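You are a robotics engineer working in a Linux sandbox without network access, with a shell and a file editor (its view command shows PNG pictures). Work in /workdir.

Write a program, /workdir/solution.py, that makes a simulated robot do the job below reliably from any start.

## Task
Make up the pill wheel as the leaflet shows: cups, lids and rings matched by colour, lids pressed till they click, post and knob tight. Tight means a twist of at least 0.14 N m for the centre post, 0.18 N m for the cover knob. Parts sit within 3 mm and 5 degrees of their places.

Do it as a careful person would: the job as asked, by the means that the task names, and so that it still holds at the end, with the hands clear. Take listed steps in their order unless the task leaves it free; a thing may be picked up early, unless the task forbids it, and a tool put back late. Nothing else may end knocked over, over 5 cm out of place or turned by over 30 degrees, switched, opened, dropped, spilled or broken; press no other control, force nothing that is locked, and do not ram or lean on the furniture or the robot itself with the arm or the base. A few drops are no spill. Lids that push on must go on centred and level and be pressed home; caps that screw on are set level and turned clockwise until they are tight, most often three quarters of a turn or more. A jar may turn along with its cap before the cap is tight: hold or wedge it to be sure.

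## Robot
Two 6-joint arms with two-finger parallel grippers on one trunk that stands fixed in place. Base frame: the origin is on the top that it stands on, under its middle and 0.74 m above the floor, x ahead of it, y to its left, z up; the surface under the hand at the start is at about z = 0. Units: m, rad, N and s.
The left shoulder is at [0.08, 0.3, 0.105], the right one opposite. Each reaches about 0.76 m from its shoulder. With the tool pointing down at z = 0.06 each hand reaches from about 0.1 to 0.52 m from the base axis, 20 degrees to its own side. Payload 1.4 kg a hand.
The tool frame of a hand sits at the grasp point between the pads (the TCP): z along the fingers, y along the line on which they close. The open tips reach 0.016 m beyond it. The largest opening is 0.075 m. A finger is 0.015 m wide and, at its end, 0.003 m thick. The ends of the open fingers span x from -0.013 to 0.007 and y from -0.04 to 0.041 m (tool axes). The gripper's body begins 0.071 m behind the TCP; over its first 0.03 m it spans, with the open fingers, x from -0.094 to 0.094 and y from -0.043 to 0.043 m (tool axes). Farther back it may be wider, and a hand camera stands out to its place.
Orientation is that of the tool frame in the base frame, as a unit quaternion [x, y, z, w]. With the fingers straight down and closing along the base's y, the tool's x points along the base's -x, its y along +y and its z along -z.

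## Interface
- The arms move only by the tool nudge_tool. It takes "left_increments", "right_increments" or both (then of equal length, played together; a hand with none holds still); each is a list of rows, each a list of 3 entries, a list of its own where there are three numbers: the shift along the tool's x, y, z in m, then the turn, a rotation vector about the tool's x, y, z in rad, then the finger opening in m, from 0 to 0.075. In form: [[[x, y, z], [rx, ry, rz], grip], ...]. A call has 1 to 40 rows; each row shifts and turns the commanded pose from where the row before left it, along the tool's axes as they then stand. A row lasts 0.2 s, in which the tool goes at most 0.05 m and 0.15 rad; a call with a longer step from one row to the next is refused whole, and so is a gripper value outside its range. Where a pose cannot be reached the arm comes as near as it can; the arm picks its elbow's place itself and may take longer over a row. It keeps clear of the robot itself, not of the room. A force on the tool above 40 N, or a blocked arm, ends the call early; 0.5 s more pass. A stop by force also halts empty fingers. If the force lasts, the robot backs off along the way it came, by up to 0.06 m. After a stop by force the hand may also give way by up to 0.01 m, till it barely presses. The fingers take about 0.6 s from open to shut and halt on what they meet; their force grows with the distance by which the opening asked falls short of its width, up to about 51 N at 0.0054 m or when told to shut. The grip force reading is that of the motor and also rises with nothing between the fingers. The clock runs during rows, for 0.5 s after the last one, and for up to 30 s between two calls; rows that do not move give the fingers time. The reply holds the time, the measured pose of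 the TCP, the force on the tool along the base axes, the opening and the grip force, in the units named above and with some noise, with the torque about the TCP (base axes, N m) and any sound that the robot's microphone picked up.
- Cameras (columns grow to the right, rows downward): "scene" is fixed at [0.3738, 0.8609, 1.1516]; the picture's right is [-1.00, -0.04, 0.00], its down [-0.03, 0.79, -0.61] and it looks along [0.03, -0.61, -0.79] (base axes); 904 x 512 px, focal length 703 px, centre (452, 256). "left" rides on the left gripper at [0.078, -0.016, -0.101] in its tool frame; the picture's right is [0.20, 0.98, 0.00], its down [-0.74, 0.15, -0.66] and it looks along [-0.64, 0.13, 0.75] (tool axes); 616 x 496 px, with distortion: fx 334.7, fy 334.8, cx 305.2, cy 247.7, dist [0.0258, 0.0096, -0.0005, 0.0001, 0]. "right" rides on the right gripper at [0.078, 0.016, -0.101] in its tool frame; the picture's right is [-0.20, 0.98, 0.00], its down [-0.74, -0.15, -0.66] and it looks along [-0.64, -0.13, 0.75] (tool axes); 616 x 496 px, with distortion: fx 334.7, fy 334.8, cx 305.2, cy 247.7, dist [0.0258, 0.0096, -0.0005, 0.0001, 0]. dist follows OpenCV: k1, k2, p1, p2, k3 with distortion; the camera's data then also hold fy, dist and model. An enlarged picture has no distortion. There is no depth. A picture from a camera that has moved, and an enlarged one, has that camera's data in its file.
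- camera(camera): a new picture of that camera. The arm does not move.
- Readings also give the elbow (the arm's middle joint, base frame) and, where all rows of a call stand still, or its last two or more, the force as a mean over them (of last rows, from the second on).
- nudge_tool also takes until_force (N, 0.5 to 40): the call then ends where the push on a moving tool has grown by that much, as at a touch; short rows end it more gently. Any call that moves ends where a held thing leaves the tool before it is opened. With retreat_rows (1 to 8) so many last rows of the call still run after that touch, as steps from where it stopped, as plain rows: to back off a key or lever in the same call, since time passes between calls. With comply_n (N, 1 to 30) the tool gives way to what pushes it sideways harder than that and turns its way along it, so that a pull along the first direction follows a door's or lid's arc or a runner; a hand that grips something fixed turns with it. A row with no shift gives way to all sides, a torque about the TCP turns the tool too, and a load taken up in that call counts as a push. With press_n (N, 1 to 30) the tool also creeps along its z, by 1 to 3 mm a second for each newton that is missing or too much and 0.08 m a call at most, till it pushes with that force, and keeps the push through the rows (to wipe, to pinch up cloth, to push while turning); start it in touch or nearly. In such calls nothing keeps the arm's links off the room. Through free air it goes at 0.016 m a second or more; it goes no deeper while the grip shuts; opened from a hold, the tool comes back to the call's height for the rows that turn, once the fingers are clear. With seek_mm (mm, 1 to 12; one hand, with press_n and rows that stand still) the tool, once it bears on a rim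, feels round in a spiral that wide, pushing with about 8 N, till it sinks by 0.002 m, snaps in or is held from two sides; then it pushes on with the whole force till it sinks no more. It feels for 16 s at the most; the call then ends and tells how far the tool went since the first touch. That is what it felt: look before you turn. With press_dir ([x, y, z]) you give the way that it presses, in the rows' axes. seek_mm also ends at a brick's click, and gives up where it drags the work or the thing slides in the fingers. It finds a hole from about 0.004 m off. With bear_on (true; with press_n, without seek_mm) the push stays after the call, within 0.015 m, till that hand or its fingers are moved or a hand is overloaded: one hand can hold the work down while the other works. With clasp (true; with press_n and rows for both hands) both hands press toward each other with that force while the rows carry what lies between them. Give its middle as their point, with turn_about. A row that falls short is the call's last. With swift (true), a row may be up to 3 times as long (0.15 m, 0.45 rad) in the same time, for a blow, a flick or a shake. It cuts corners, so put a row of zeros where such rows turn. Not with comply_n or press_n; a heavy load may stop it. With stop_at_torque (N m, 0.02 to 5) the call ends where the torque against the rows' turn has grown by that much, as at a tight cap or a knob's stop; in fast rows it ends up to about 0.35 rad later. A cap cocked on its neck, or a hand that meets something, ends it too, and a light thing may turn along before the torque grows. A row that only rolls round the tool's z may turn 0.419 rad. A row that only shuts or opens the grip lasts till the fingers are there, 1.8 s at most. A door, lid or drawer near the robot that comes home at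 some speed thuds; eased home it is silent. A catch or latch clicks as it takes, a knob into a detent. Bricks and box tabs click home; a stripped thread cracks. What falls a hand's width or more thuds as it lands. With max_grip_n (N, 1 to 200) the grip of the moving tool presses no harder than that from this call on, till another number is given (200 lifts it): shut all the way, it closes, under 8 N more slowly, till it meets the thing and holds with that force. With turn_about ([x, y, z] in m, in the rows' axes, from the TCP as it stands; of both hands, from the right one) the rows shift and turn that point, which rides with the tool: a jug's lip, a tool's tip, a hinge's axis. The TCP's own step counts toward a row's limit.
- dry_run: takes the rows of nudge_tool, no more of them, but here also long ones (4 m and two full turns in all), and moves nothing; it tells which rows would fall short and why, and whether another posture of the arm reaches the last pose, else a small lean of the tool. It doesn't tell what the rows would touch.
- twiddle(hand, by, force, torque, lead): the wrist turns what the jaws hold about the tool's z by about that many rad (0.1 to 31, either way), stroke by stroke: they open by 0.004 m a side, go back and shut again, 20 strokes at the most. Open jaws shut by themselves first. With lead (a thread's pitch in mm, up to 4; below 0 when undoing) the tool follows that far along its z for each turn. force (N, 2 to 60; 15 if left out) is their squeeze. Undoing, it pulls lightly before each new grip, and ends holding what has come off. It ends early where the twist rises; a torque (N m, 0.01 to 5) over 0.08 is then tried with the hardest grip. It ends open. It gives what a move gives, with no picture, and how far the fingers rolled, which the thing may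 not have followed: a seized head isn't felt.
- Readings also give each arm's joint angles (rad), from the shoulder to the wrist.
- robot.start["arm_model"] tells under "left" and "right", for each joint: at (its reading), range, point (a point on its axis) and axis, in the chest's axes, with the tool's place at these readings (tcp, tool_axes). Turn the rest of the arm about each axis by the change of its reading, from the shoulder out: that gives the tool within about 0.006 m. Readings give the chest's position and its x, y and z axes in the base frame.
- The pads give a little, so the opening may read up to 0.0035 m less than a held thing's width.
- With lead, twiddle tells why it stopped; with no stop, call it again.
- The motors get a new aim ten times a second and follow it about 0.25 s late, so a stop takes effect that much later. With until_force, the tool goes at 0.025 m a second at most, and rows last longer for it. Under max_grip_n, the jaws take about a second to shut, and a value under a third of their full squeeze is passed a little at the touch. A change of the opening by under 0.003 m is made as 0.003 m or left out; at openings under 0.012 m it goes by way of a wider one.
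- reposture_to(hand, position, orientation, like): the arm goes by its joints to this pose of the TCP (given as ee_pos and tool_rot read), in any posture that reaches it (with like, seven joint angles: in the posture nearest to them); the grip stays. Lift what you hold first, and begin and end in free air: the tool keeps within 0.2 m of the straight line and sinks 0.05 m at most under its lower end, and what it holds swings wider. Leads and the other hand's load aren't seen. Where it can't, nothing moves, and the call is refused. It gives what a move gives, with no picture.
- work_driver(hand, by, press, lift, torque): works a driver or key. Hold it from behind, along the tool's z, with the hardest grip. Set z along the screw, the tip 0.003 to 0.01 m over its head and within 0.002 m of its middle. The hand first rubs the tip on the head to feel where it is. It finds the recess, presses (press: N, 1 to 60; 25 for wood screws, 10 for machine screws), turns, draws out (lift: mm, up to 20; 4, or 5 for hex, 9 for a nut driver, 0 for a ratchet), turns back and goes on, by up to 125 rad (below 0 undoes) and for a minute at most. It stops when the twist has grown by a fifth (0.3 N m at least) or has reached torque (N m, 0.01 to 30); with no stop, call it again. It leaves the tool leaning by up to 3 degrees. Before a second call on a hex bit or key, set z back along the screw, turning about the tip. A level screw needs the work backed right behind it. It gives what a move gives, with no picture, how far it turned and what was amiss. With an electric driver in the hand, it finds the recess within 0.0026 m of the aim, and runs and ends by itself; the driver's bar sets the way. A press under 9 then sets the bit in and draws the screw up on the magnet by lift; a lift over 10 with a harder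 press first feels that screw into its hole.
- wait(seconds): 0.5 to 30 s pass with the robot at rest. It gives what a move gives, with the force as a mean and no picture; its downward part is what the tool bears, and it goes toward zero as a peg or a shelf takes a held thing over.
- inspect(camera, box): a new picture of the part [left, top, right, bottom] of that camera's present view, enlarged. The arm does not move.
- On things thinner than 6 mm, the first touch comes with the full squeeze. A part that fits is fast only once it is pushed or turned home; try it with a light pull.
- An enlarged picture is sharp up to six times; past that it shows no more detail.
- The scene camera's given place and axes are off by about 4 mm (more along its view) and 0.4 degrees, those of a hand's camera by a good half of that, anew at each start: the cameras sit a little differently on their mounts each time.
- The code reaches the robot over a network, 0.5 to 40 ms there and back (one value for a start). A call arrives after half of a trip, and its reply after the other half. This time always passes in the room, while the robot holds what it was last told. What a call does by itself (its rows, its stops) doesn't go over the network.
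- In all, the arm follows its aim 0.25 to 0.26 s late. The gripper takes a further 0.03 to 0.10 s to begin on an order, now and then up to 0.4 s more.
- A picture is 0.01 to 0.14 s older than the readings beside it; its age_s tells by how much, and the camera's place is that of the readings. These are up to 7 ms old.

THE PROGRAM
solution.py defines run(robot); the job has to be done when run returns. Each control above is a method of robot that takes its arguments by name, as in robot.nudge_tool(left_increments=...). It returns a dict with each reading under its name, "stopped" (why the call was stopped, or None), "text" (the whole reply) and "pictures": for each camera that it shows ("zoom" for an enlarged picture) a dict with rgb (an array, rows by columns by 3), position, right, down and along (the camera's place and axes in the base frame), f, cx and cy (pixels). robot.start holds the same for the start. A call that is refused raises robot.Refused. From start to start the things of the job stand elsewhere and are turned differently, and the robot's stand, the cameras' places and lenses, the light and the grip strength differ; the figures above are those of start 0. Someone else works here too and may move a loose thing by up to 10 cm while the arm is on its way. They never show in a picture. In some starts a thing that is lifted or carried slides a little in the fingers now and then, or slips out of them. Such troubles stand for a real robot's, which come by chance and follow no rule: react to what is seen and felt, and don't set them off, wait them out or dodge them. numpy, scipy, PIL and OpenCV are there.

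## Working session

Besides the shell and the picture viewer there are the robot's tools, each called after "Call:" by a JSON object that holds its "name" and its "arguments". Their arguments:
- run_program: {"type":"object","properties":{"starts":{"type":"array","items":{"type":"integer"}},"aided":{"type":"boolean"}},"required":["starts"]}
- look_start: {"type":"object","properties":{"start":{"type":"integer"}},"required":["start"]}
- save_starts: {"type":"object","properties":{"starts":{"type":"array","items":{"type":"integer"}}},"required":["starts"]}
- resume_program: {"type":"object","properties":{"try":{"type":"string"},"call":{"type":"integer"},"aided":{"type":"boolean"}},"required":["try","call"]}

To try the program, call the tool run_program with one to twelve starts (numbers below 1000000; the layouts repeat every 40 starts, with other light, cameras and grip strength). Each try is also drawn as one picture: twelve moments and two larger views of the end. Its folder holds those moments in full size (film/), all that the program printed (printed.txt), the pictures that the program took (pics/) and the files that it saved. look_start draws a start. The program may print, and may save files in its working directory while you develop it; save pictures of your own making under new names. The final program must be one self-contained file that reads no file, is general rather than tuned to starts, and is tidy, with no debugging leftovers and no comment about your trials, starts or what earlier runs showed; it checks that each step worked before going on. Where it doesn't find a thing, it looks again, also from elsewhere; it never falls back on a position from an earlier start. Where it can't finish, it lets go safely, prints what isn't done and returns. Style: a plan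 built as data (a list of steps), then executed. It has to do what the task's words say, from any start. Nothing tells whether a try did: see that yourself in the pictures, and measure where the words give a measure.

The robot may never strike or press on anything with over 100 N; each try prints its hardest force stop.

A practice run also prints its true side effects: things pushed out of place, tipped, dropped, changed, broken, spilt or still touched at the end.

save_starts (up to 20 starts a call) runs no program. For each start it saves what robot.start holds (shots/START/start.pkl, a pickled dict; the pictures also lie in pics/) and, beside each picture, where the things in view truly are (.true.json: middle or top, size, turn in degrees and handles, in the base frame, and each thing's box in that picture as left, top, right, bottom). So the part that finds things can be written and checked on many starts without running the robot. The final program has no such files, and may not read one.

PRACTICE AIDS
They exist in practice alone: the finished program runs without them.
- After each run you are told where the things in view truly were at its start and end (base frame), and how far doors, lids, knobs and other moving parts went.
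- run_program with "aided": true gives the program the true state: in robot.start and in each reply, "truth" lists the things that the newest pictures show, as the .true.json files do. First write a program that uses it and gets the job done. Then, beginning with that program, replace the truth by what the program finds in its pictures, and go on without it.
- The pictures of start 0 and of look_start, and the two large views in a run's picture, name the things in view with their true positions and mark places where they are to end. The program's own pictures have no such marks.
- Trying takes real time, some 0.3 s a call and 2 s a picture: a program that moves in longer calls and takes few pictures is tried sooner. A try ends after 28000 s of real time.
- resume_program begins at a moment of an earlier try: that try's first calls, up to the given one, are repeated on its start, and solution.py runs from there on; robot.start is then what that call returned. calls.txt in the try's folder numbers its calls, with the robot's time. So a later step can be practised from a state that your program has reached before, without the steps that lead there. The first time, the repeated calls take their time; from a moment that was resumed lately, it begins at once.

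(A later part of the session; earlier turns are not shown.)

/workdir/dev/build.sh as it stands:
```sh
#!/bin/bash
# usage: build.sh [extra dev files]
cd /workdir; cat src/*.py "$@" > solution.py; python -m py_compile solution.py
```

```bash
cd /workdir && cat src/f_sight.py src/g_hands.py
```

```text
# ---------------------------------------------------------------- the hands' cameras

def fingertip(side, gap):
    """The last 16 mm of a finger, in the tool's axes."""
    corners = np.array([(6.2, 0.3, 16), (6.2, 3.1, 16), (-4.8, 0.3, 16), (-4.8, 3.1, 16),
                        (6.2, 0.8, 0), (6.2, 6.5, 0), (-20.5, 0.8, 0), (-20.5, 3.6, 0)]) / 1000
    return (corners + [0, gap / 2, 0]) * [1, side, 1]


def wheel_solids(table):
    """The coloured parts of the wheel as far as it is made up. They look pale through the cover."""
    solids = [(colour, rims(RING, ring_place(colour))) for colour in COLOURS]
    solids += [(thing.paint, thing.points + table.seat(thing))
               for thing in table.things if thing.fitted and thing.kind in ("cup", "lid")]
    veiled = table.cover.fitted or any(arm.load is table.cover for arm in table.arms)
    return [("pale " + paint if veiled else paint, points) for paint, points in solids]


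def look_alikes(table, view, thing):
    """Outlines of the parts of the wheel that lie under the thing and have its colour."""
    top = (thing.points + table.seat(thing))[:, 2].max()
    return [silhouette(view, table.wheel, points)[1] for paint, points in wheel_solids(table)
            if paint == thing.paint and points[:, 2].max() < top - 0.001]


def landmarks(table):
    """Loose things of bright colour whose places are known."""
    return [thing for thing in table.standing_things() if thing.kind in ("cup", "lid") and thing.upright and not thing.fitted]


def swivel_to_landmarks(view, table):
    """Turns the camera's pose till the colours in the picture lie on the landmarks."""
    marks = [(thing.paint, thing.middle) for thing in landmarks(table)]
    if table.wheel is not None:
        marks += [(colour, table.wheel @ (ring_place(colour) + UP * DECK)) for colour in COLOURS]
    reach, votes = 60, 0.0
    for paint, place in marks:
        if view.shows(place):
            blurred = cv2.GaussianBlur(view.mask(paint), (0, 0), min(40.0, 0.014 * view.scale(place)))
            padded = cv2.copyMakeBorder(blurred, *[reach] * 4, cv2.BORDER_CONSTANT, value=0)
            votes = votes + cv2.getRectSubPix(padded, (2 * reach + 1,) * 2, tuple(view.project(place) + reach))
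    if np.max(votes) > 0:
        down, right = (np.array(np.unravel_index(np.argmax(votes), votes.shape)) - reach) / view.focal[::-1]
        view.pose = view.pose @ Pose(turn([0.9 * down, -0.9 * right, 0]), np.zeros(3))


def sightings(view, table):
    """Landmarks in the picture: place on the table, place in the camera's axes, and the worth of that distance."""
    swivel_to_landmarks(view, table)
    found = []
    if table.wheel is not None and view.shows(table.wheel.p):
        pose, share = fit(view, wheel_solids(table), table.wheel, 0.012, 0.06)
        if share > 0.5:
            found += [(table.wheel @ spot, pose @ spot, 1.0) for spot in (ring_place(colour) + UP * DECK for colour in COLOURS)]
    for thing in landmarks(table):
        if view.shows(thing.middle, 0.025) and view.scale(thing.middle) > 900:
            guess, score = match(view, thing.paint, thing.points, thing.pose, 0.02)
            pose, share = fit(view, [(thing.paint, thing.points)], guess, 0.006, 1e-4)
            if score > 0.6 and share > 0.7:
                found.append((thing.middle, pose @ thing.points.mean(0), 0.25))
    return [(place, view.pose.inverse() @ seen, worth) for place, seen, worth in found]


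def mount_offset(arm, view):
    """Where the open fingertips show in the picture, against where they should."""
    guess = view.pose @ arm.lens(arm.errors).inverse()
    pose, share = fit(view, [("dark", fingertip(side, arm.opening)) for side in (-1, 1)], guess, 0.004, 1e-4)
    return (guess.inverse() @ pose).p if share > 0.5 else None


def solve_errors(arm, records):
    def misses(errors):
        parts = [errors / ERROR_SPREAD]
        for reading, places, seen, worth in records:
            miss = (arm.true_pose(reading, errors) @ arm.lens(errors)).inverse() @ places - seen
            rays = seen / np.linalg.norm(seen, axis=1, keepdims=True)
            miss -= rays * (miss * rays).sum(1, keepdims=True) * (1 - worth[:, None])
            parts.append(miss.ravel() / 0.0012)
        return np.concatenate(parts)

    solution = least_squares(misses, arm.errors, loss="soft_l1", x_scale=ERROR_SPREAD, max_nfev=25)
    arm.errors = solution.x
    return float(np.median(np.abs(solution.fun[len(ERROR_SPREAD):]))) * 0.0012


def vantage(table, arm, place, pitch, lean, roll, distances=(0.115, 0.15)):
    """A pose from which the hand's camera has the place well in view, or None."""
    room = Room(table, arm)
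    swing = bearing(place - arm.root)
    for back, short in itertools.product(distances, (0.0, 0.04, -0.04, 0.08)):
        axes = wrist_axes(swing, pitch, lean, roll) @ FINGERS_DOWN
        pose = Pose(axes, place - short * heading(swing) - axes @ [-0.015, 0, back])
        sight = np.linspace([*arm.mount.p, 0.0], [*(pose.inverse() @ place), 0.02], 24)[6:]
        unhidden = not arm.calibrated or gap_to_balls(sight, hand_balls(WIDE_OPEN, arm.sign)) > 0
        if unhidden and arm.reserve(pose) > 0.05 and room.at(pose, WIDE_OPEN) > 0.035 and passable(table, arm, pose):
            return pose
    return None


def calibrate(table, arm, centres):
    """Looks at the landmarks round one of the centres from several sides, and finds what the readings are off by."""
    postures = [(0.1, 0, 0), (0.1, 0, -0.8), (0.15, 0, -1.6), (0.15, 0.45, -1.5), (0.65, 0, 0), (0.15, -0.45, 1.5),
                (0.15, 0, 1.6), (0.1, 0, 0.8), (0.35, 0.3, 0.3), (0.35, -0.3, -0.3)]
    records, scatter = [], 1.0
    arm.jaws(WIDE_OPEN)
    offsets = []
    for posture in postures:
        pose = next(filter(None, (vantage(table, arm, centre, *posture) for centre in centres)), None)
        if pose is None:
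            continue
        travel(table, arm, pose)
        view = arm.look()
        offset = mount_offset(arm, view)
        if offset is not None:
            offsets.append(arm.mount_shift - offset)
            arm.mount_shift = np.median(offsets, axis=0)
        found = sightings(view, table)
        if found:
            records.append((arm.reading, *(np.array(column) for column in zip(*found))))
            scatter = solve_errors(arm, records)
    if len(records) < 3 or scatter > 0.003 or not offsets:
        raise Trouble(f"the {arm.side} arm could not be calibrated")
    arm.calibrated = True


def lookouts(table, place, distances):
    """Takes a hand to one pose after another from which its camera sees the place."""
    for arm in sorted(table.arms, key=lambda arm: span(arm.root, place) - 0.15 * arm.sign):
        for roll in (0.0, 0.8, -0.8) if arm.calibrated else ():
            poses = (vantage(table, arm, place, pitch, 0.0, roll, distances) for pitch in (0.0, 0.3, 0.55, 0.8))
            pose = next((pose for pose in poses if pose is not None), None)
            if pose is not None:
                arm.gap = WIDE_OPEN
                travel(table, arm, pose)
                yield arm


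def search(table, found, near):
    """Looks round until found() holds: with the scene camera, then with the hands' cameras from place to place."""
    survey(table, table.scene)
    if found():
        return True
    for arm in table.arms:
        park(table, arm)
    survey(table, table.scene)
    places = [np.array([x, y, 0.0]) for x in (0.08, 0.23, 0.42, 0.62) for y in (-0.3, -0.08, 0.13, 0.34, 0.55)]
    for place in [near * [1, 1, 0]] + sorted(places, key=lambda place: span(place, near)):
        for arm in itertools.islice(lookouts(table, place, (0.16, 0.2, 0.25)), 2):
            survey(table, arm)
            if found():
                return True
    return False


def examine(table, thing):
    """Looks at the thing from near by until it is plain whether it stands, or which way it lies."""
    for arm in lookouts(table, thing.middle, (0.11, 0.15)):
        found = readings(arm.look(thing.middle, 0.055), thing, thing.middle * [1, 1, 0])
        score, best = found[0]
        if score > 0.5 and all(score - other > 0.08 for other, rival in found if rival.R[:, 2] @ best.R[:, 2] < 0.5):
            thing.pose = best
            return
        if score < 0.3:
            break
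    table.lose(thing)
    raise Trouble(f"the {thing} is not where it was")


def track_wheel(table, arm):
    """Finds the wheel anew in the hand's picture, near where it was; tells whether that worked."""
    view = arm.look()
    hidden = [] if arm.load is None else [silhouette(view, arm.pose @ arm.hold, arm.load.points)[1]]
    level = standing(table.wheel.p, bearing(table.wheel.R[:, 0]))
    pose, share = fit(view, wheel_solids(table), level, 0.008, np.array([0.008, 0.008, 0.08]), hidden)
    if share > 0.35:
        table.move_wheel(pose)
    return share > 0.35


def refind_wheel(table, arm):
    """Finds the wheel after it has been moved."""
    if not any(find_wheel(table, eye, eye.look()) for eye in (arm, table.scene)):
        table.lose_wheel()
        raise Trouble("the wheel is not where it was")


def confirm_wheel(table, arm):
    if not track_wheel(table, arm):
        refind_wheel(table, arm)
        raise Trouble("the wheel has been moved")


# ---------------------------------------------------------------- taking and setting down

TIP_HEIGHTS = {"cup": 0.013, "lid": 0.003, "knob": 0.0035, "post": 0.022, "cover": 0.0455}  # over the thing's underside
SQUEEZE = {"cup": 14, "lid": 16, "knob": 22, "post": 25, "cover": 30}
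PAD = np.array([0.001, 0.0, 0.010])
FINGER_ENDS = np.array([[0.007, 0.0, 0.016], [-0.005, 0.0, 0.016]])
SIGHT_LINE = np.array([-0.66, 0.0, 1.0])  # along which the hand's camera sees a held thing
LEEWAY = 0.007  # between each finger and the thing, on the way down
HOVER = 0.045
ROOMY = 0.014
YAWS = np.radians(np.arange(0, 360, 10))
PITCHES = np.array([-0.55, -0.4, -0.25, 0.0, 0.15, 0.3, 0.45, 0.6, 0.7, *np.arange(0.8, 1.13, 0.03), *np.arange(1.145, 1.27, 0.015)])
STEEP = 0.75
STRETCHES = {  # how much higher up and nearer the tips a steeply leaning hand may pinch
    "cup": np.array([(0, 0), (2, 0), (5, 0), (7, 0), (10, 0), (10, 2), (10, 4)]) / 1000,
    "cover": np.array([(0, 0), (2, 0), (4, 0), (7, 0), (7, 2), (7, 4)]) / 1000,
}
FAR = 0.7  # from an arm's foot


def grasp_pose(thing, pose, yaw, pitch, higher=0.0, shorter=0.0):
    """The tool's pose for pinching the thing across its axis."""
    axes = facing(yaw, pitch)
    if pose.tilt < 0.4:
        pinch, tips = pose.p, pose.p[2] + TIP_HEIGHTS[thing.kind] + higher
    else:
        pinch = pose @ (UP * 0.7 * BULK[thing.kind][0][2])
        tips = pinch[2] - 0.008
    place = pinch - axes @ (PAD + [0, 0, shorter])
    return Pose(axes, np.array([place[0], place[1], tips - (FINGER_ENDS @ axes[2]).min()]))


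def merit(arm, room, pose, gap, least_reserve=0.02):
    """How good a pose is to work at; None if it won't do."""
    reserve = arm.reserve(pose)
    if reserve < least_reserve:
        return None
    space = min(room.at(pose, gap), room.at(arm.nearest(above(pose, 0.025), 0.02), gap) - 0.002)
    if space < 0.003:
        return None
    return min(space, ROOMY) / ROOMY + 0.6 * min(reserve / 0.15, 1) - 0.02 * abs(arm.joints(pose)[5])


def grasps(table, arm, thing, pose, pitches, least_reserve=0.02):
    """The ways for this arm to take the thing, best first: merit and (yaw, pitch, higher, shorter)."""
    room = Room(table, arm, thing, pose)
    along = bearing(pose.R[:, 2])
    yaws = YAWS + bearing(pose.p - arm.root) if pose.tilt < 0.4 else (along, along + np.pi)
    found = []
    for yaw, pitch in itertools.product(yaws, pitches):
        for higher, shorter in STRETCHES[thing.kind] if thing.kind in STRETCHES and pitch > STEEP else [(0.0, 0.0)]:
            tool = grasp_pose(thing, pose, yaw, pitch, higher, shorter)
            worth = merit(arm, room, tool, thing.width + 2 * LEEWAY, least_reserve)
            if worth is not None:
                worth -= sum(max(0.0, 0.6 - np.linalg.norm(turn_vector(axes.T @ tool.R))) for by, axes in thing.tried if by is arm)
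                found.append((worth - 0.5 * abs(pitch) - (higher / 0.01) ** 2 - 400 * shorter, (yaw, pitch, higher, shorter)))
    return sorted(found, reverse=True)


def lower_onto(arm, thing, goal):
    """Lines the open fingers up well over the thing and brings them down round it, in corrected steps."""
    clear = (thing.pose @ thing.points)[:, 2].max() + 0.012 - (goal @ FINGER_ENDS)[:, 2].min()
    for height in np.linspace(clear, 0.0, int(clear / 0.009) + 2)[:-1]:
        step = arm.nearest(above(goal, height), 0.02)
        arm.settle(step, 0.002 if height == clear else 0.003, tries=3)
        if abs((arm.pose.inverse() @ step).p[1]) > (arm.gap - thing.width) / 2 - 0.002:
            raise Trouble(f"the hand does not line up with the {thing}")
    arm.settle(goal, 0.0012)
    if np.linalg.norm(arm.pose.p - goal.p) > 0.005:
        raise Trouble(f"the hand does not get down to the {thing}")


def seen_in_hand(arm):
    """The load's pose in the tool's axes as the camera has it, or None. It can only slide and rock between the pads."""
    thing = arm.load
    view = arm.look(arm.pose @ (arm.hold @ thing.points.mean(0)), 0.038)
    view.pose = arm.lens(arm.errors)
    pose, share = locate(view, thing, arm.hold, np.array([0.003, 0.0005, 0.005]), np.array([0.005, 0.08, 0.005]))
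    return pose if share > 0.5 else None


def check_hold(arm):
    """Notes how the load has slid since it was taken; tells whether it still sits well enough."""
    if not arm.grips(arm.load):
        raise Trouble(f"the {arm.load} has slipped out")
    before, now = arm.hold_as_seen, seen_in_hand(arm)
    if before is None or now is None:
        return True
    slid = now @ before.inverse()
    shift, rocked = np.linalg.norm(slid @ arm.hold.p - arm.hold.p), np.linalg.norm(turn_vector(slid.R))
    if shift > 0.0012 or rocked > 0.03:
        arm.hold, arm.hold_as_seen = slid @ arm.hold, now
    return shift < 0.004 and rocked < 0.1


def take(table, arm, thing, way):
    """Takes the thing and lifts it a little."""
    goal, room = grasp_pose(thing, thing.pose, *way), Room(table, arm, thing, thing.pose)
    arm.gap = thing.width + 2 * LEEWAY
    if room.at(goal, arm.gap + LEEWAY) > min(ROOMY, room.at(goal, arm.gap) - 0.001):
        arm.gap += LEEWAY
    thing.tried += ((arm, goal.R),)
    travel(table, arm, above(goal, HOVER))
    view = arm.look(thing.middle, 0.045)
    pose, share = pinpoint(view, thing, thing.pose, look_alikes(table, view, thing) if table.on_wheel(thing.middle) else ())
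    if share < thing.least_share:
        table.lose(thing)
        raise Trouble(f"the {thing} is not where it was")
    if thing.upright and way[1] > STEEP:
        ways = grasps(table, arm, thing, pose, PITCHES[abs(PITCHES - way[1]) < 0.13])
        way = next((other for _, other in ways if abs(wrap(other[0] - way[0])) < 0.09), way)
    thing.pose, goal = pose, grasp_pose(thing, pose, *way)
    if min(arm.reserve(goal), Room(table, arm, thing, pose).at(goal, arm.gap)) < 0.0:
        raise Trouble(f"the {thing} has to be taken another way")
    lower_onto(arm, thing, goal)
    arm.jaws(0, max_grip_n=SQUEEZE[thing.kind])
    if not arm.grips(thing):
        table.lose(thing)
        raise Trouble(f"the fingers missed the {thing}")
    hold, middle = arm.pose.inverse() @ thing.pose, thing.points.mean(0)
    arm.load, arm.hold, thing.tried = thing, hold.shifted([0, -(hold @ middle)[1], 0]), ()
    arm.hold_as_seen = seen_in_hand(arm)
    if arm.hold_as_seen is not None:
        miss = (arm.hold_as_seen @ middle - arm.hold @ middle) * [1, 0, 1]
        arm.hold = arm.hold.shifted(miss - 0.35 * miss[2] * SIGHT_LINE)
    arm.rise(0.02)


def let_go(arm, leeway):
    thing, arm.load = arm.load, None
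    thing.pose = arm.pose @ arm.hold
    arm.jaws(thing.width + 2 * leeway)


def free_spots(table, thing, near):
    """Places among the known things that have room for this one, best first."""
    grid = np.array(list(itertools.product(np.arange(0.08, 0.56, 0.02), np.arange(-0.16, 0.7, 0.02))))
    edges = ConvexHull(table.ground).equations
    pillars = table.pillars(without=thing)
    space = (np.linalg.norm(grid[:, None] - pillars[:, :2], axis=2) - pillars[:, 2]).min(1) - thing.radius
    reach = np.linalg.norm(grid - table.left.root[:2], axis=1)
    elbow_room = np.min([np.linalg.norm(grid - place[:2], axis=1) for place in (table.left.root, table.right.root, MAST[0])], axis=0)
    usable = ((grid @ edges[:, :2].T + edges[:, 2]).max(1) < 0) & (space > 0.015) & (elbow_room > 0.16) & (reach < 0.46)
    worth = 12 * np.minimum(space, 0.045) - np.linalg.norm(grid - near[:2], axis=1) - 2 * np.maximum(reach - 0.42, 0)
    return [np.append(grid[index], 0.0) for index in np.argsort(-worth) if usable[index]]


def raising_grasps(table, arm, thing, pose, least_reserve=0.02):
    """The ways to take a lying thing that let the hand stand it up."""
    ways = grasps(table, arm, thing, pose, (0.83, 0.78, 0.88, -0.6), least_reserve)
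    return [(worth, way) for worth, way in ways if facing(*way[:2])[:, 2] @ pose.R[:, 2] < 0]


def handy_grasps(table, thing, pose, least):
    """The ways in which the left hand can go on with the thing from this pose with ease."""
    left = table.left
    ways = grasps(table, left, thing, pose, (0.0,), 0.12) if pose.tilt < 0.4 else raising_grasps(table, left, thing, pose, 0.08)
    return [way for worth, way in ways if worth + 0.5 * abs(way[1]) > least]


def parking(table, arm, attitude):
    """Where to set the load down, in that attitude, so that the left hand can go on with it; else where it came from."""
    thing, room = arm.load, Room(table, arm, arm.load, floor=-0.02)
    for least, spot in itertools.product((1.4, 1.0), free_spots(table, thing, thing.pose.p)):
        options = []
        for yaw in YAWS[::2]:
            pose = standing(spot, yaw) @ attitude
            worth = merit(arm, room, pose @ arm.hold.inverse(), thing.width + 2 * LEEWAY, 0.06)
            if worth is not None and worth > least:
                options.append((worth, yaw))
        for _, yaw in sorted(options, reverse=True)[:1 if attitude.tilt < 0.4 else None]:
            pose = standing(spot, yaw) @ attitude
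            if handy_grasps(table, thing, pose, least) and passable(table, arm, pose @ arm.hold.inverse(), 0.025):
                return pose
    return thing.pose


def set_down(table, arm, attitude):
    thing, place = arm.load, parking(table, arm, attitude)
    goal = place @ arm.hold.inverse()
    travel(table, arm, above(goal, 0.025))
    if not arm.grips(thing):
        raise Trouble(f"the {thing} has slipped out")
    arm.settle(arm.nearest(above(goal, 0.012), 0.02), 0.002)
    arm.press(2, 0.022)
    let_go(arm, LEEWAY)
    thing.pose = Pose(place.R, np.append(thing.pose.p[:2], place.p[2]))
    arm.rise(HOVER)


def moves(table, thing):
    """Which arm may take the thing and how, best first, and the attitude to set it down in; None if it can go on the wheel."""
    def ranked(ways_of):
        found = [(worth, way, arm) for arm in table.arms if arm.calibrated for worth, way in ways_of(arm)]
        return [(arm, way) for _, way, arm in sorted(found, key=lambda option: -option[0])]

    upright = standing([0.0, 0.0, 0.0])
    level = thing.upright and not table.on_wheel(thing.middle)
    if level:
        yield from ((table.left, way, None) for way in handy_grasps(table, thing, thing.pose, 0.95))
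    if not thing.upright:
        yield from ((arm, way, upright) for arm, way in ranked(lambda arm: raising_grasps(table, arm, thing, thing.pose)))
    for arm, way in ranked(lambda arm: grasps(table, arm, thing, thing.pose, PITCHES)):
        ready = level and arm is table.left and way[1] == 0.0
        yield arm, way, None if ready else upright if thing.upright else lying(thing, (0.0, 0.0), 0.0)


def next_move(table, thing):
    """The best of the moves that the robot's own body allows."""
    barred = []
    for arm, way, attitude in moves(table, thing):
        goal = grasp_pose(thing, thing.pose, *way)
        if all(by is not arm or np.linalg.norm(turn_vector(axes.T @ goal.R)) > 0.2 for by, axes in barred):
            if passable(table, arm, goal, HOVER):
                return arm, way, attitude
            barred.append((arm, goal.R))
    raise Trouble(f"no hand can take the {thing}")


def bring(table, thing):
    """Gets the thing into the left hand, upright and held from straight above."""
    survey(table, table.scene)
    for _ in range(4):
        if thing is table.post or not thing.upright or all(span(thing.middle, arm.root) > FAR for arm in table.arms):
            examine(table, thing)
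        arm, way, attitude = next_move(table, thing)
        take(table, arm, thing, way)
        if attitude is None:
            return
        set_down(table, arm, attitude)
    raise Trouble(f"the {thing} could not be brought within reach")
```

```bash
cd /workdir && cat src/h_fit.py src/i_plan.py; cat dev/trace.py dev/aid.py
```

```text
# ---------------------------------------------------------------- fitting

# Heights over the seat: where a part is lined up, where it is held up if it misses its place, and where it
# comes to rest before it is turned or pressed home.
LINE_UP = {"post": 0.05, "cup": 0.05, "lid": 0.05, "cover": 0.082, "knob": 0.04}
ENTRY = {"post": 0.011, "cup": 0.009, "lid": 0.0065, "cover": 0.026, "knob": 0.0085}
REST = {"post": 0.005, "cup": 0.0, "lid": 0.0015, "cover": 0.0, "knob": 0.0052}
FEELERS = np.array([(0.6, 0), (1.8, 0), (-0.6, 0), (0.6, 1.2), (0.6, -1.2), (0.6, 0), (3, 0), (-1.8, 0)]) / 1000
BESIDE_THE_BORE = (0.0, 0.0045)
TIGHT = {"post": 0.14, "knob": 0.18}
RELEASE = 0.004
PRESS_LEAN = 0.23  # puts the wrist over the fingertips, so that it does not give way sideways
MOST_TURNS = 10
STROKE_BEND = 0.06  # rad for a metre of reach


def best_yaw(table, arm, thing, pose_at, gap, drop):
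    """The turn about the upright that leaves the hand most room and its joints most play."""
    room, options = Room(table, arm, thing), []
    for yaw in YAWS:
        pose = pose_at(yaw)
        space, reserve = min(room.at(pose, gap), 0.008), min(arm.reserve(pose), 0.15)
        if reserve > 0.02 and space > 0:
            options.append((100 * space + 2 * reserve - 0.02 * abs(arm.joints(pose)[5]), yaw))
    for _, yaw in sorted(options, reverse=True):
        if passable(table, arm, pose_at(yaw), drop):
            return yaw
    raise Trouble(f"the hand cannot reach the place for the {thing}")


def height_on_axis(table, thing):
    """How far over its seat the left hand's camera sees a part; None if it doesn't see it centred there."""
    arm = table.left
    swivel = turn(UP * np.copysign(0.7, -arm.joints(arm.pose)[5]))
    for attempt in range(3):
        if attempt:
            travel(table, arm, Pose(swivel @ arm.pose.R, arm.pose.p))
        if track_wheel(table, arm):
            seat = standing(table.wheel @ table.seat(thing))
            view = arm.look(seat @ thing.points.mean(0), 0.04)
            pose, share = locate(view, thing, seat, np.array([0.0006, 0.0006, 0.006]), hidden_by=look_alikes(table, view, thing))
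            if share > thing.least_share and span(pose.p, seat.p) < 0.0025:
                return pose.p[2] - seat.p[2]
    return None


def sits(table, thing):
    height = height_on_axis(table, thing)
    return height is not None and height < REST[thing.kind] + 0.003


def over_seat(table, height, yaw, aside=(0.0, 0.0)):
    """The left tool's pose that holds its load that high over the seat, and aside along the tool's x and y."""
    arm = table.left
    pose = standing(table.wheel @ (table.seat(arm.load) + UP * height), yaw) @ arm.hold.inverse()
    return pose.shifted(pose.R[:, :2] @ aside)


def line_up(table, thing):
    """Carries the part over its seat; returns its turn there."""
    arm = table.left
    for _ in range(3):
        yaw = best_yaw(table, arm, thing, lambda yaw: over_seat(table, REST[thing.kind], yaw), thing.width + 2 * RELEASE,
                       LINE_UP[thing.kind])
        travel(table, arm, over_seat(table, LINE_UP[thing.kind], yaw))
        if not check_hold(arm):
            raise Trouble(f"the {thing} has slid in the fingers")
        if track_wheel(table, arm):
            return yaw
        refind_wheel(table, arm)
    raise Trouble("the wheel is not in sight")


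def touch(table, yaw, aside):
    """Lowers the load till it bears; returns its height over the seat there, as the camera has it."""
    arm, entry = table.left, ENTRY[table.left.load.kind]
    arm.settle(over_seat(table, entry + 0.008, yaw, aside), 0.0012, tries=3)
    confirm_wheel(table, arm)
    arm.settle(over_seat(table, entry + 0.003, yaw, aside), 0.0006, tries=6)
    arm.press(3, entry + 0.004)
    track_wheel(table, arm)
    return (arm.pose @ arm.hold).p[2] - (table.wheel @ table.seat(arm.load))[2]


def set_on(table, thing):
    """Lowers the part onto its seat, a little to one side or another, until it is seen to sink in."""
    arm, entry, rest = table.left, ENTRY[thing.kind], REST[thing.kind]
    yaw = line_up(table, thing)
    if thing.kind in TIGHT:
        # These sink in by little, so a touch on top of the stud first gauges how they sit in the fingers.
        lower = touch(table, yaw, BESIDE_THE_BORE) - entry
        arm.hold = arm.hold.shifted(lower * UP + np.clip(lower, -0.002, 0.002) * (SIGHT_LINE - UP))
        arm.rise(0.012)
    # Among open cups a lid looks a little higher than it is.
    bias = 0.00013 * sum(not lid.fitted for lid in table.lids.values()) if thing.kind == "lid" else 0.0
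    for attempt, aside in enumerate(FEELERS):
        if touch(table, yaw, aside) - bias < rest + (0.42 + 0.025 * attempt) * (entry - rest) or arm.clicked:
            return
        arm.rise(LINE_UP[thing.kind] - entry)
        if not check_hold(arm):
            break
    raise Trouble(f"the {thing} does not go into its place")


def place(table, thing):
    """Puts a part on its seat and checks that it sits there."""
    if thing.fitted:
        return
    arm = table.left
    bring(table, thing)
    arm.clicked = False
    set_on(table, thing)
    let_go(arm, RELEASE)
    thing.fitted = True
    table.move_wheel(table.wheel)
    arm.rise(0.03)
    if not arm.clicked and not sits(table, thing):
        thing.fitted = False
        raise Trouble(f"the {thing} does not sit in its place")


def press_home(table, lid):
    """Presses the lid's middle with the shut fingertips until it clicks; one that doesn't is set on anew."""
    arm = table.left

    def over_lid(height, yaw):
        axes = facing(yaw, PRESS_LEAN)
        return Pose(axes, table.wheel @ (table.seat(lid) + UP * (BULK["lid"][0][2] + height)) - axes @ FINGER_ENDS[0])

    place(table, lid)
    arm.jaws(0, max_grip_n=10)
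    yaw = best_yaw(table, arm, lid, lambda yaw: over_lid(0.0, yaw), 0.0, 0.02)
    travel(table, arm, over_lid(0.02, yaw))
    confirm_wheel(table, arm)
    arm.settle(over_lid(0.007, yaw), 0.001)
    for force in (16, 23, 30):
        arm.press(force)
        if arm.clicked:
            break
    arm.rise(0.035)
    if not arm.clicked:
        lid.fitted = False
        raise Trouble(f"the {lid} has not clicked")
    arm.jaws(lid.width + 2 * LEEWAY)
    if not sits(table, lid):
        raise Trouble(f"the {lid.paint} cup has tipped under the push")


def round_the_axis(table, thing, pitch, first, last):
    """The left tool's poses as it turns round a screwed part, from one angle to another; at 0 it faces outward."""
    seat, out = standing(table.wheel @ (table.seat(thing) + UP * 0.0025)), bearing(table.wheel.p - table.left.root)
    return [grasp_pose(thing, seat, out + angle, pitch) for angle in np.linspace(first, last, int(abs(last - first) / 0.12) + 2)]


def stroke(table, thing, pitch, swing):
    """A clockwise turn. The push that holds the wheel still bends the arm up, so the hand leans against that."""
    lean = turn(np.cross(UP, table.wheel.p - table.left.root) * STROKE_BEND)
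    return [Pose(lean @ pose.R, pose.p) for pose in round_the_axis(table, thing, pitch, swing, -swing)]


def widest_stroke(table, thing):
    """The fingers' pitch, and the swing to either side, that the joints allow."""
    for swing, pitch in itertools.product((1.9, 1.7, 1.3, 0.9), (0.0, 0.04, 0.08, 0.12, 0.18, 0.25, 0.35)):
        if all(table.left.reserve(pose) > 0.06 for pose in stroke(table, thing, pitch, swing)):
            return pitch, swing
    raise Trouble(f"the hand cannot turn the {thing}")


def screw_tight(table, thing):
    """Turns the part clockwise, stroke by stroke, until two strokes in a row end at the twist that is needed."""
    arm = table.left
    pitch, swing = widest_stroke(table, thing)

    def start():
        return round_the_axis(table, thing, pitch, swing, swing)[0]

    arm.gap = thing.width + 2 * LEEWAY
    travel(table, arm, above(start(), 0.03))
    confirm_wheel(table, arm)
    lower_onto(arm, thing, start())
    stops = 0
    for _ in range(int(MOST_TURNS * np.pi / swing)):
        confirm_wheel(table, arm)
        arm.settle(start(), 0.001, tries=3)
        arm.jaws(0, max_grip_n=45)
        if not arm.grips(thing):
            raise Trouble(f"the fingers missed the {thing}")
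        path = [pose.shifted(UP * (arm.pose.p - pose.p)) for pose in stroke(table, thing, pitch, swing)[1:]]
        stopped = arm.follow(path, press_n=9, press_dir=arm.downward(), stop_at_torque=TIGHT[thing.kind] + 0.08)
        arm.press(1, 0.0)
        arm.jaws(thing.width + 2 * LEEWAY)
        stops = stops + 1 if stopped else 0
        if stops == 2:
            break
        angle = wrap(bearing(-arm.pose.R[:, 0]) - bearing(table.wheel.p - arm.root))
        arm.follow(round_the_axis(table, thing, pitch, angle, swing)[1:])
    arm.rise(0.03)
    if stops < 2 or (height_on_axis(table, thing) or 0.0) > 0.0025:
        raise Trouble(f"the {thing} is not tight")


# ---------------------------------------------------------------- the plan

def look_round(table, _):
    """Draws the arms in, away from the wall, swings them out of the picture, and finds what stands on the table."""
    find_leaflet(table, table.scene.look())
    for arm in table.arms:
        swing, _, *posture = to_polar(arm.root, arm.pose)
        arm.move(from_polar(arm.root, [swing, TUCKED, *posture]), 0.03)
        go(table, arm, from_polar(arm.root, [1.6 * arm.sign, TUCKED, 0.13, 0, 0, 0]))
    level_scene(table)
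    find_leaflet(table, table.scene.look())
    for arm in table.arms:
        park(table, arm)
    survey(table, table.scene)
    if table.wheel is None:
        go(table, table.left, from_polar(table.left.root, [0.0, TUCKED, 0.13, 0, 0, 0]))


def calibrate_arm(table, arm):
    survey(table, table.scene)
    places = sorted((thing.middle for thing in landmarks(table)), key=lambda place: span(place, arm.root))
    if not places:
        raise Trouble(f"the {arm.side} arm has nothing to be calibrated on")
    middle = np.median(places, axis=0) if table.wheel is None else table.wheel.p
    calibrate(table, arm, [middle] if arm is table.left else np.linspace(np.median(places[:6], axis=0), middle, 4))


def find_all(table, _):
    if not search(table, lambda: table.wheel is not None and not table.missing(), table.last_seen):
        raise Trouble("not found: " + ", ".join(map(str, table.missing() or ["the wheel"])))


def free_hand(table, arm):
    """Sets down what the hand still holds, opens it and lifts it."""
    thing = arm.load
    if thing is not None:
        arm.jaws(0)
        if arm.grips(thing):
            arm.rise(0.02)
            set_down(table, arm, standing([0.0, 0.0, 0.0]) if (arm.pose @ arm.hold).tilt < 0.8 else lying(thing, (0.0, 0.0), 0.0))
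        else:
            thing.pose, arm.load = arm.pose @ arm.hold, None
            table.lose(thing)
    if arm.opening < 0.04:
        arm.jaws(arm.opening + 2 * RELEASE)
    if arm.pose.p[2] < 0.11:
        arm.rise(0.11 - arm.pose.p[2])


def withdraw(table, arm):
    free_hand(table, arm)
    park(table, arm)


def recover(table):
    """After a mishap: frees the hands, and finds what has gone astray."""
    for arm in table.arms:
        free_hand(table, arm)
    if table.left.calibrated and (table.wheel is None or table.missing()):
        find_all(table, None)


def carry_out(table, plan):
    """Runs the steps in order, each up to six times; returns those that are not done."""
    for index, (action, subject, aim) in enumerate(plan):
        for attempt in range(6):
            try:
                if attempt and action is not withdraw:
                    recover(table)
                action(table, subject)
                break
            except (Trouble, table.robot.Refused) as trouble:
                print(f"{aim}: {trouble}")
        else:
            return plan[index:]
    return []


def preparation(table):
    return [(look_round, None, "look round"),
            (calibrate_arm, table.left, "calibrate the left arm"),
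            (calibrate_arm, table.right, "calibrate the right arm"),
            (find_all, None, "find the parts")]


def assembly(table):
    """The leaflet's steps. Near parts go first, which clears the way to the far ones."""
    def nearest_first(things):
        return sorted(things.values(), key=lambda thing: span(thing.pose.p, table.left.root))

    plan = [(place, table.post, "set the post on"), (screw_tight, table.post, "screw the post tight")]
    plan += [(place, cup, f"put the {cup} in its ring") for cup in nearest_first(table.cups)]
    for lid in nearest_first(table.lids):
        plan += [(place, lid, f"set the {lid} on"), (press_home, lid, f"press the {lid} home")]
    return plan + [(place, table.cover, "put the cover on"), (place, table.knob, "set the knob on"),
                   (screw_tight, table.knob, "screw the knob tight")]


def run(robot):
    table = Table(robot)
    undone = carry_out(table, preparation(table)) or carry_out(table, assembly(table))
    for arm in table.arms:
        undone += carry_out(table, [(withdraw, arm, f"take the {arm.side} hand away")])
    print("Not done: " + ", ".join(aim for _, _, aim in undone) if undone else "The pill wheel is made up.")
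import time as _time, traceback
import builtins
_LOG=open('trace.txt','w')
def print(*a,**k):
    builtins.print(*a,file=_LOG,flush=True)
    if len(a)==1 and not str(a[0]).startswith(('[',' ')) or 'MOVED' in str(a[1:2]) or a[0]=='cpu': builtins.print(*a)
SPY=TABLE=None; HELD=set()
_tinit=Table.__init__
def _ti(self,robot):
    global TABLE
    _tinit(self,robot); TABLE=self
Table.__init__=_ti
def _stamp():
    return f"[{SPY.n:4d} {SPY.t:6.1f}s]"
class Spy:
    def __init__(s,robot): s._r=robot; s.start=robot.start; s.n=0; s.t=0; s.Refused=robot.Refused; soak(robot.start)
    def __getattr__(s,name):
        f=getattr(s._r,name)
        def call(**k):
            s.n+=1; r=f(**k)
            for t in r.get('truth',[]):
                o=TRUTH.get(t['name']); held=TABLE is not None and any(a.load is not None and tname(a.load)==t['name'] for a in TABLE.arms)
                if held: HELD.add(t['name'])
                elif t['name'] in HELD: HELD.discard(t['name'])
                elif o and t['name']!='pill wheel base' and 'dolly' not in t['name'] and np.linalg.norm(np.subtract(o['centre'],t['centre']))>0.02 and t['centre'][2]<0.035: print(_stamp(),'   MOVED',t['name'],o['centre'],t['centre'],o['yaw'],t['yaw'],t['tilt'])
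                elif o and t['name']=='pill wheel base' and np.linalg.norm(np.subtract(o['centre'],t['centre']))>0.02: print(_stamp(),'   MOVED',t['name'],o['centre'],t['centre'])
            soak(r); s.t=r.get('time_s',s.t)
            if r.get('stopped'): print(_stamp(),'   stopped:',r['stopped'])
            for l in r.get('text','').split('\n'):
                if not l.startswith(('left_','right_','chest','time_s','left joints','right joints','stopped')) and name not in('camera','inspect','dry_run') and l: print(_stamp(),'   ',l[:200])
            return r
        return call
def _fmt(a):
    if isinstance(a,Arm): return a.side
    if isinstance(a,Thing): return str(a)
    if isinstance(a,Pose): return f"P{a.p*1000}t{np.degrees(a.tilt):.0f}"
    if isinstance(a,(Table,Camera)) or callable(a): return ''
    if isinstance(a,tuple): return '('+' '.join(_fmt(x) for x in a)+')'
    if isinstance(a,(float,np.floating)): return f"{a:.4f}"
    return str(a)
_depth=0
def _wrap(name,after=None,quiet=False):
    f=globals()[name]
    def g(*a,**k):
        global _depth
        if not quiet: print(_stamp(),' '*_depth+name,*[x for x in map(_fmt,a) if x])
        _depth+=1
        try: r=f(*a,**k)
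        finally: _depth-=1
        if after:
            try: after(r,*a)
            except Exception as e: print(_stamp(),'trace error',name,repr(e))
        return r
    g.__name__=name; globals()[name]=g
def _off(thing):
    t=TRUTH.get(tname(thing))
    if t is None or thing.pose is None: return f"{thing}: {'None' if thing.pose is None else thing.pose.p*1000} truth {t and t['centre']}"
    c=np.array(t['centre']); mid=thing.pose@(UP*BULK[thing.kind][-1][2]/2)
    return f"{thing}: off {(mid-c)*1000} tilt {np.degrees(thing.pose.tilt):.0f}/{t['tilt']}"
def _say(*a): print(_stamp(),' '*_depth+'  ->',*a)
def _report(r,table,*a):
    w=TRUTH.get('pill wheel base')
    _say('wheel',table.wheel and (table.wheel.p*1000,round(np.degrees(bearing(table.wheel.R[:,0])))),w and (w['centre'],w['yaw']-90),'leaflet',table.leaflet and (table.leaflet.p*1000,round(np.degrees(bearing(table.leaflet.R[:,0])))))
    for t in table.things: print('      ',_off(t))
_wrap('look_round',_report); _wrap('find_all',lambda r,table,*a:(_say('missing',table.missing())))
_wrap('calibrate',lambda r,table,arm,*a:_say(arm.errors*1000,arm.mount_shift*1000))
_wrap('solve_errors',lambda r,arm,rec:_say('scatter %.2f'%(r*1000),len(rec[-1][1])),True)
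_wrap('examine',lambda r,table,th:_say(_off(th),np.degrees(bearing(th.pose.R[:,2])),TRUTH.get(tname(th),{}).get('yaw')))
_wrap('take',lambda r,table,arm,th,way:_say(_off(th),'open',arm.opening,'seen',arm.hold_as_seen is not None and (arm.hold_as_seen.p-arm.hold.p)*1000))
_wrap('set_down',lambda r,table,arm,att:None)
_wrap('let_go',lambda r,arm,l:None,True)
_wrap('set_on')
_wrap('touch',lambda r,table,yaw,aside:_say('touch',table.left.load,np.array(aside)*1000,'at',table.left.pose.R.T@((table.left.pose@table.left.hold).p-table.wheel@table.seat(table.left.load))*[1000,1000,-1000]),True)
_wrap('passable',lambda r,table,arm,goal,*a:None if r else _say('barred',arm.side,goal.p*1000,round(np.degrees(bearing(-goal.R[:,0]))),round(180-np.degrees(goal.tilt))),True)
_press=Arm.press
def _p(self,force,*a):
    p=self.pose; _press(self,force,*a)
    if force>10: _say('press',force,'moved',(p.inverse()@self.pose).p*1000,'F',self.reply['left_contact_force'],'yaw',round(np.degrees(bearing(-p.R[:,0]))))
Arm.press=_p
_wrap('check_hold',lambda r,arm:None if r else _say('hold bad'),True)
_wrap('track_wheel',lambda r,table,arm:None if r else _say('track failed'),True)
_wrap('height_on_axis',lambda r,table,th:_say('height',r and round(r*1000,1),'truth',[TRUTH.get(tname(th),{}).get(k) for k in('foot_top_z','tilt')]),True)
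for _n in ('refind_wheel','search','recover','press_home','screw_tight'): _wrap(_n)
_wrap('place',lambda r,table,th:checkpoint(SPY,table,str(th).replace(' ','_')))
_pin=pinpoint
def pinpoint(view,thing,guess,hidden_by=()):
    pose,share=_pin(view,thing,guess,hidden_by)
    if __import__('sys')._getframe(1).f_code.co_name=='take':
        top=SHAPES[thing.kind][-1][1]
        inner=view.project(pose@rims(((0.004,top),(0.007,top),(0.01,top)))); rim=view.project(pose@rims(((0.0142,top),)))
        _say('pin',thing,'shift',(pose.p-guess.p)*1000,'share %.2f'%share,'hollow %.2f'%(np.median(sample(view.val,inner))/np.median(sample(view.val,rim))))
    return pose,share
_move=Arm.move; ERR=[]
def _m(self,goal,*a,**o):
    r=_move(self,goal,*a,**o); ERR.append(np.round((self.pose.inverse()@goal).p*1000).astype(int).tolist()); return r
Arm.move=_m
_lower=lower_onto
def lower_onto(arm,thing,goal):
    ERR.clear()
    try: _lower(arm,thing,goal)
    finally: _say('lower gap %.0f res %.2f'%((arm.gap-thing.width)*500,arm.reserve(goal)),str(ERR).replace(' ',''))
_follow=Arm.follow
def _f(self,path,**o):
    z=self.pose.p[2]; r=_follow(self,path,**o)
    if 'stop_at_torque' in o: _say('stroke z %.1f -> %.1f'%((z-TABLE.wheel.p[2])*1000,(self.pose.p[2]-TABLE.wheel.p[2])*1000),'off %.1f'%(span(self.pose.p,TABLE.wheel.p)*1000),'wheel %.1f'%np.degrees(bearing(TABLE.wheel.R[:,0])),self.reply['left_ft_torque'][2],self.reply['left_contact_force'],self.opening,r)
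    return r
Arm.follow=_f
FITS=[]; _fit=fit; _vinit=View.__init__
def _vi(self,*a):
    _vinit(self,*a); self.n=SPY.n if SPY else 0; self.g=a[1:]
View.__init__=_vi
def fit(view,solids,guess,slack,sway,hidden_by=()):
    r=_fit(view,solids,guess,slack,sway,hidden_by); fr=__import__('sys')._getframe(1); who=[]
    while fr is not None and len(who)<4:
        if fr.f_code.co_name not in('g','<genexpr>','<lambda>') and fr.f_code.co_name not in who: who.append(fr.f_code.co_name)
        fr=fr.f_back
    FITS.append(dict(n=view.n,who=who,share=float(r[1]),cam=pose_out(view.pose),gains=view.g,guess=pose_out(guess),pose=pose_out(r[0]),slack=slack,sway=sway,hidden=list(hidden_by),solids=[(p,SOL.setdefault(q.tobytes(),q)) for p,q in solids]))
    return r
SOL={}
_run=run
def run(robot):
    global SPY
    SPY=Spy(robot); t0=_time.process_time()
    try: _run(SPY)
    except Exception: traceback.print_exc(file=__import__('sys').stdout)
    pickle.dump(FITS,open('fits.pkl','wb'))
    print('cpu',round(_time.process_time()-t0),'calls',SPY.n,'time',SPY.t)
import pickle
np.set_printoptions(precision=2,suppress=True,linewidth=170)
TRUTH={}
def soak(r):
    for t in r.get('truth',[]): TRUTH[t['name']]=t
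    return r
def tname(t): return {'cup':t.paint+' pill cup','lid':t.paint+' cup lid','post':'centre post','cover':'clear cover','knob':'cover knob'}[t.kind]
def tpose(thing):
    t=TRUTH[tname(thing)]; c=np.array(t['centre'],float)
    if thing.kind=='post' and c[2]<0.02:
        a=heading(np.radians(t['yaw'])); print('post truth',t); return None
    c[2]=t['foot_top_z'][0]; return standing(c)
def truth_table(robot,table):
    soak(robot.start); soak(robot.camera(camera='scene'))
    for th in table.things:
        if tname(th) in TRUTH: th.pose=tpose(th)
    table.ground+=[th.pose.p[:2].tolist() for th in table.things if th.pose is not None]
    t=TRUTH['pill wheel base']; table.wheel=standing([*t['centre'][:2],0],np.radians(t['yaw']-90))
    table.leaflet=standing(table.wheel@np.array([-0.22,0.13,0])if False else table.wheel.p+0.23*heading(np.radians(t['yaw']+90))+0.13*heading(np.radians(t['yaw'])),np.radians(t['yaw']-90))
def show(arm,tag=''):
    r=arm.reply; h=arm.side; P=arm.pose
    extra=[l for l in r['text'].split('\n') if not l.startswith(('left_','right_','chest','time_s','left joints','right joints','stopped'))]
    print(f"{tag:14s} t={r['time_s']} p={P.p*1000} tilt={np.degrees(Pose(P.R@FINGERS_DOWN,P.p).tilt):.1f} yaw={np.degrees(bearing(-P.R[:,0])):.0f} F={r[h+'_contact_force']} T={r[h+'_ft_torque']} o={r[h+'_opening']} g={r[h+'_grip_force']}",r['stopped'] or '',extra or '')
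class Spy:
    def __init__(s,robot): s._r=robot; s.start=robot.start; s.n=0
    def __getattr__(s,name):
        f=getattr(s._r,name)
        def call(**k):
            s.n+=1; return soak(f(**k))
        return call
def pose_out(p): return None if p is None else (p.R.tolist(),p.p.tolist())
def pose_in(p): return None if p is None else Pose(np.array(p[0]),np.array(p[1]))
def checkpoint(robot,table,tag):
    st=dict(n=robot.n,ground=[list(map(float,g)) for g in table.ground],wheel=pose_out(table.wheel),leaflet=pose_out(table.leaflet),things=[(pose_out(t.pose),t.fitted) for t in table.things],
      arms=[dict(errors=a.errors.tolist(),cal=a.calibrated,gap=float(a.gap),load=None if a.load is None else table.things.index(a.load),hold=pose_out(a.hold),mount=pose_out(a.mount),shift=a.mount_shift.tolist()) for a in table.arms])
    open(f'ck_{tag}.txt','w').write(repr(st))
def restore(robot,st):
    robot.start=dict(robot.wait(seconds=0.5)); robot.start['pictures']={n:robot.camera(camera=n)['pictures'][n] for n in('scene','left','right')}
    robot.n+=st['n']
    table=Table(robot); table.wheel=pose_in(st['wheel']); table.leaflet=pose_in(st['leaflet'])
    for t,(p,f) in zip(table.things,st['things']): t.pose=pose_in(p); t.fitted=f
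    table.ground=st.get('ground') or table.ground+[th.pose.p[:2].tolist() for th in table.things if th.pose is not None]
    for a,d in zip(table.arms,st['arms']):
        a.errors=np.array(d['errors']); a.calibrated=d['cal']; a.gap=d['gap']; a.load=None if d['load'] is None else table.things[d['load']]; a.hold=pose_in(d['hold']); a.mount=pose_in(d['mount']); a.mount_shift=np.array(d['shift'])
    return table
def tshow(*names):
    for n in names:
        t=TRUTH.get(n); print('   truth',n,t and (t['centre'],t['yaw'],t['tilt'],t['foot_top_z'],{k:v for k,v in t.items() if k not in('name','centre','size','yaw','tilt','foot_top_z','box')}))
```

```bash
cd /workdir && dev/build.sh && wc -l solution.py && python -m pyflakes solution.py 2>&1 | head; grep -n "truth\|open(\|pickle" solution.py; df -h /workdir | tail -1; du -sh runs
```

```text
1826 solution.py
python3.13: No module named pyflakes
/dev/vda        252G   13G   70G  15% /
9.9G	runs
```

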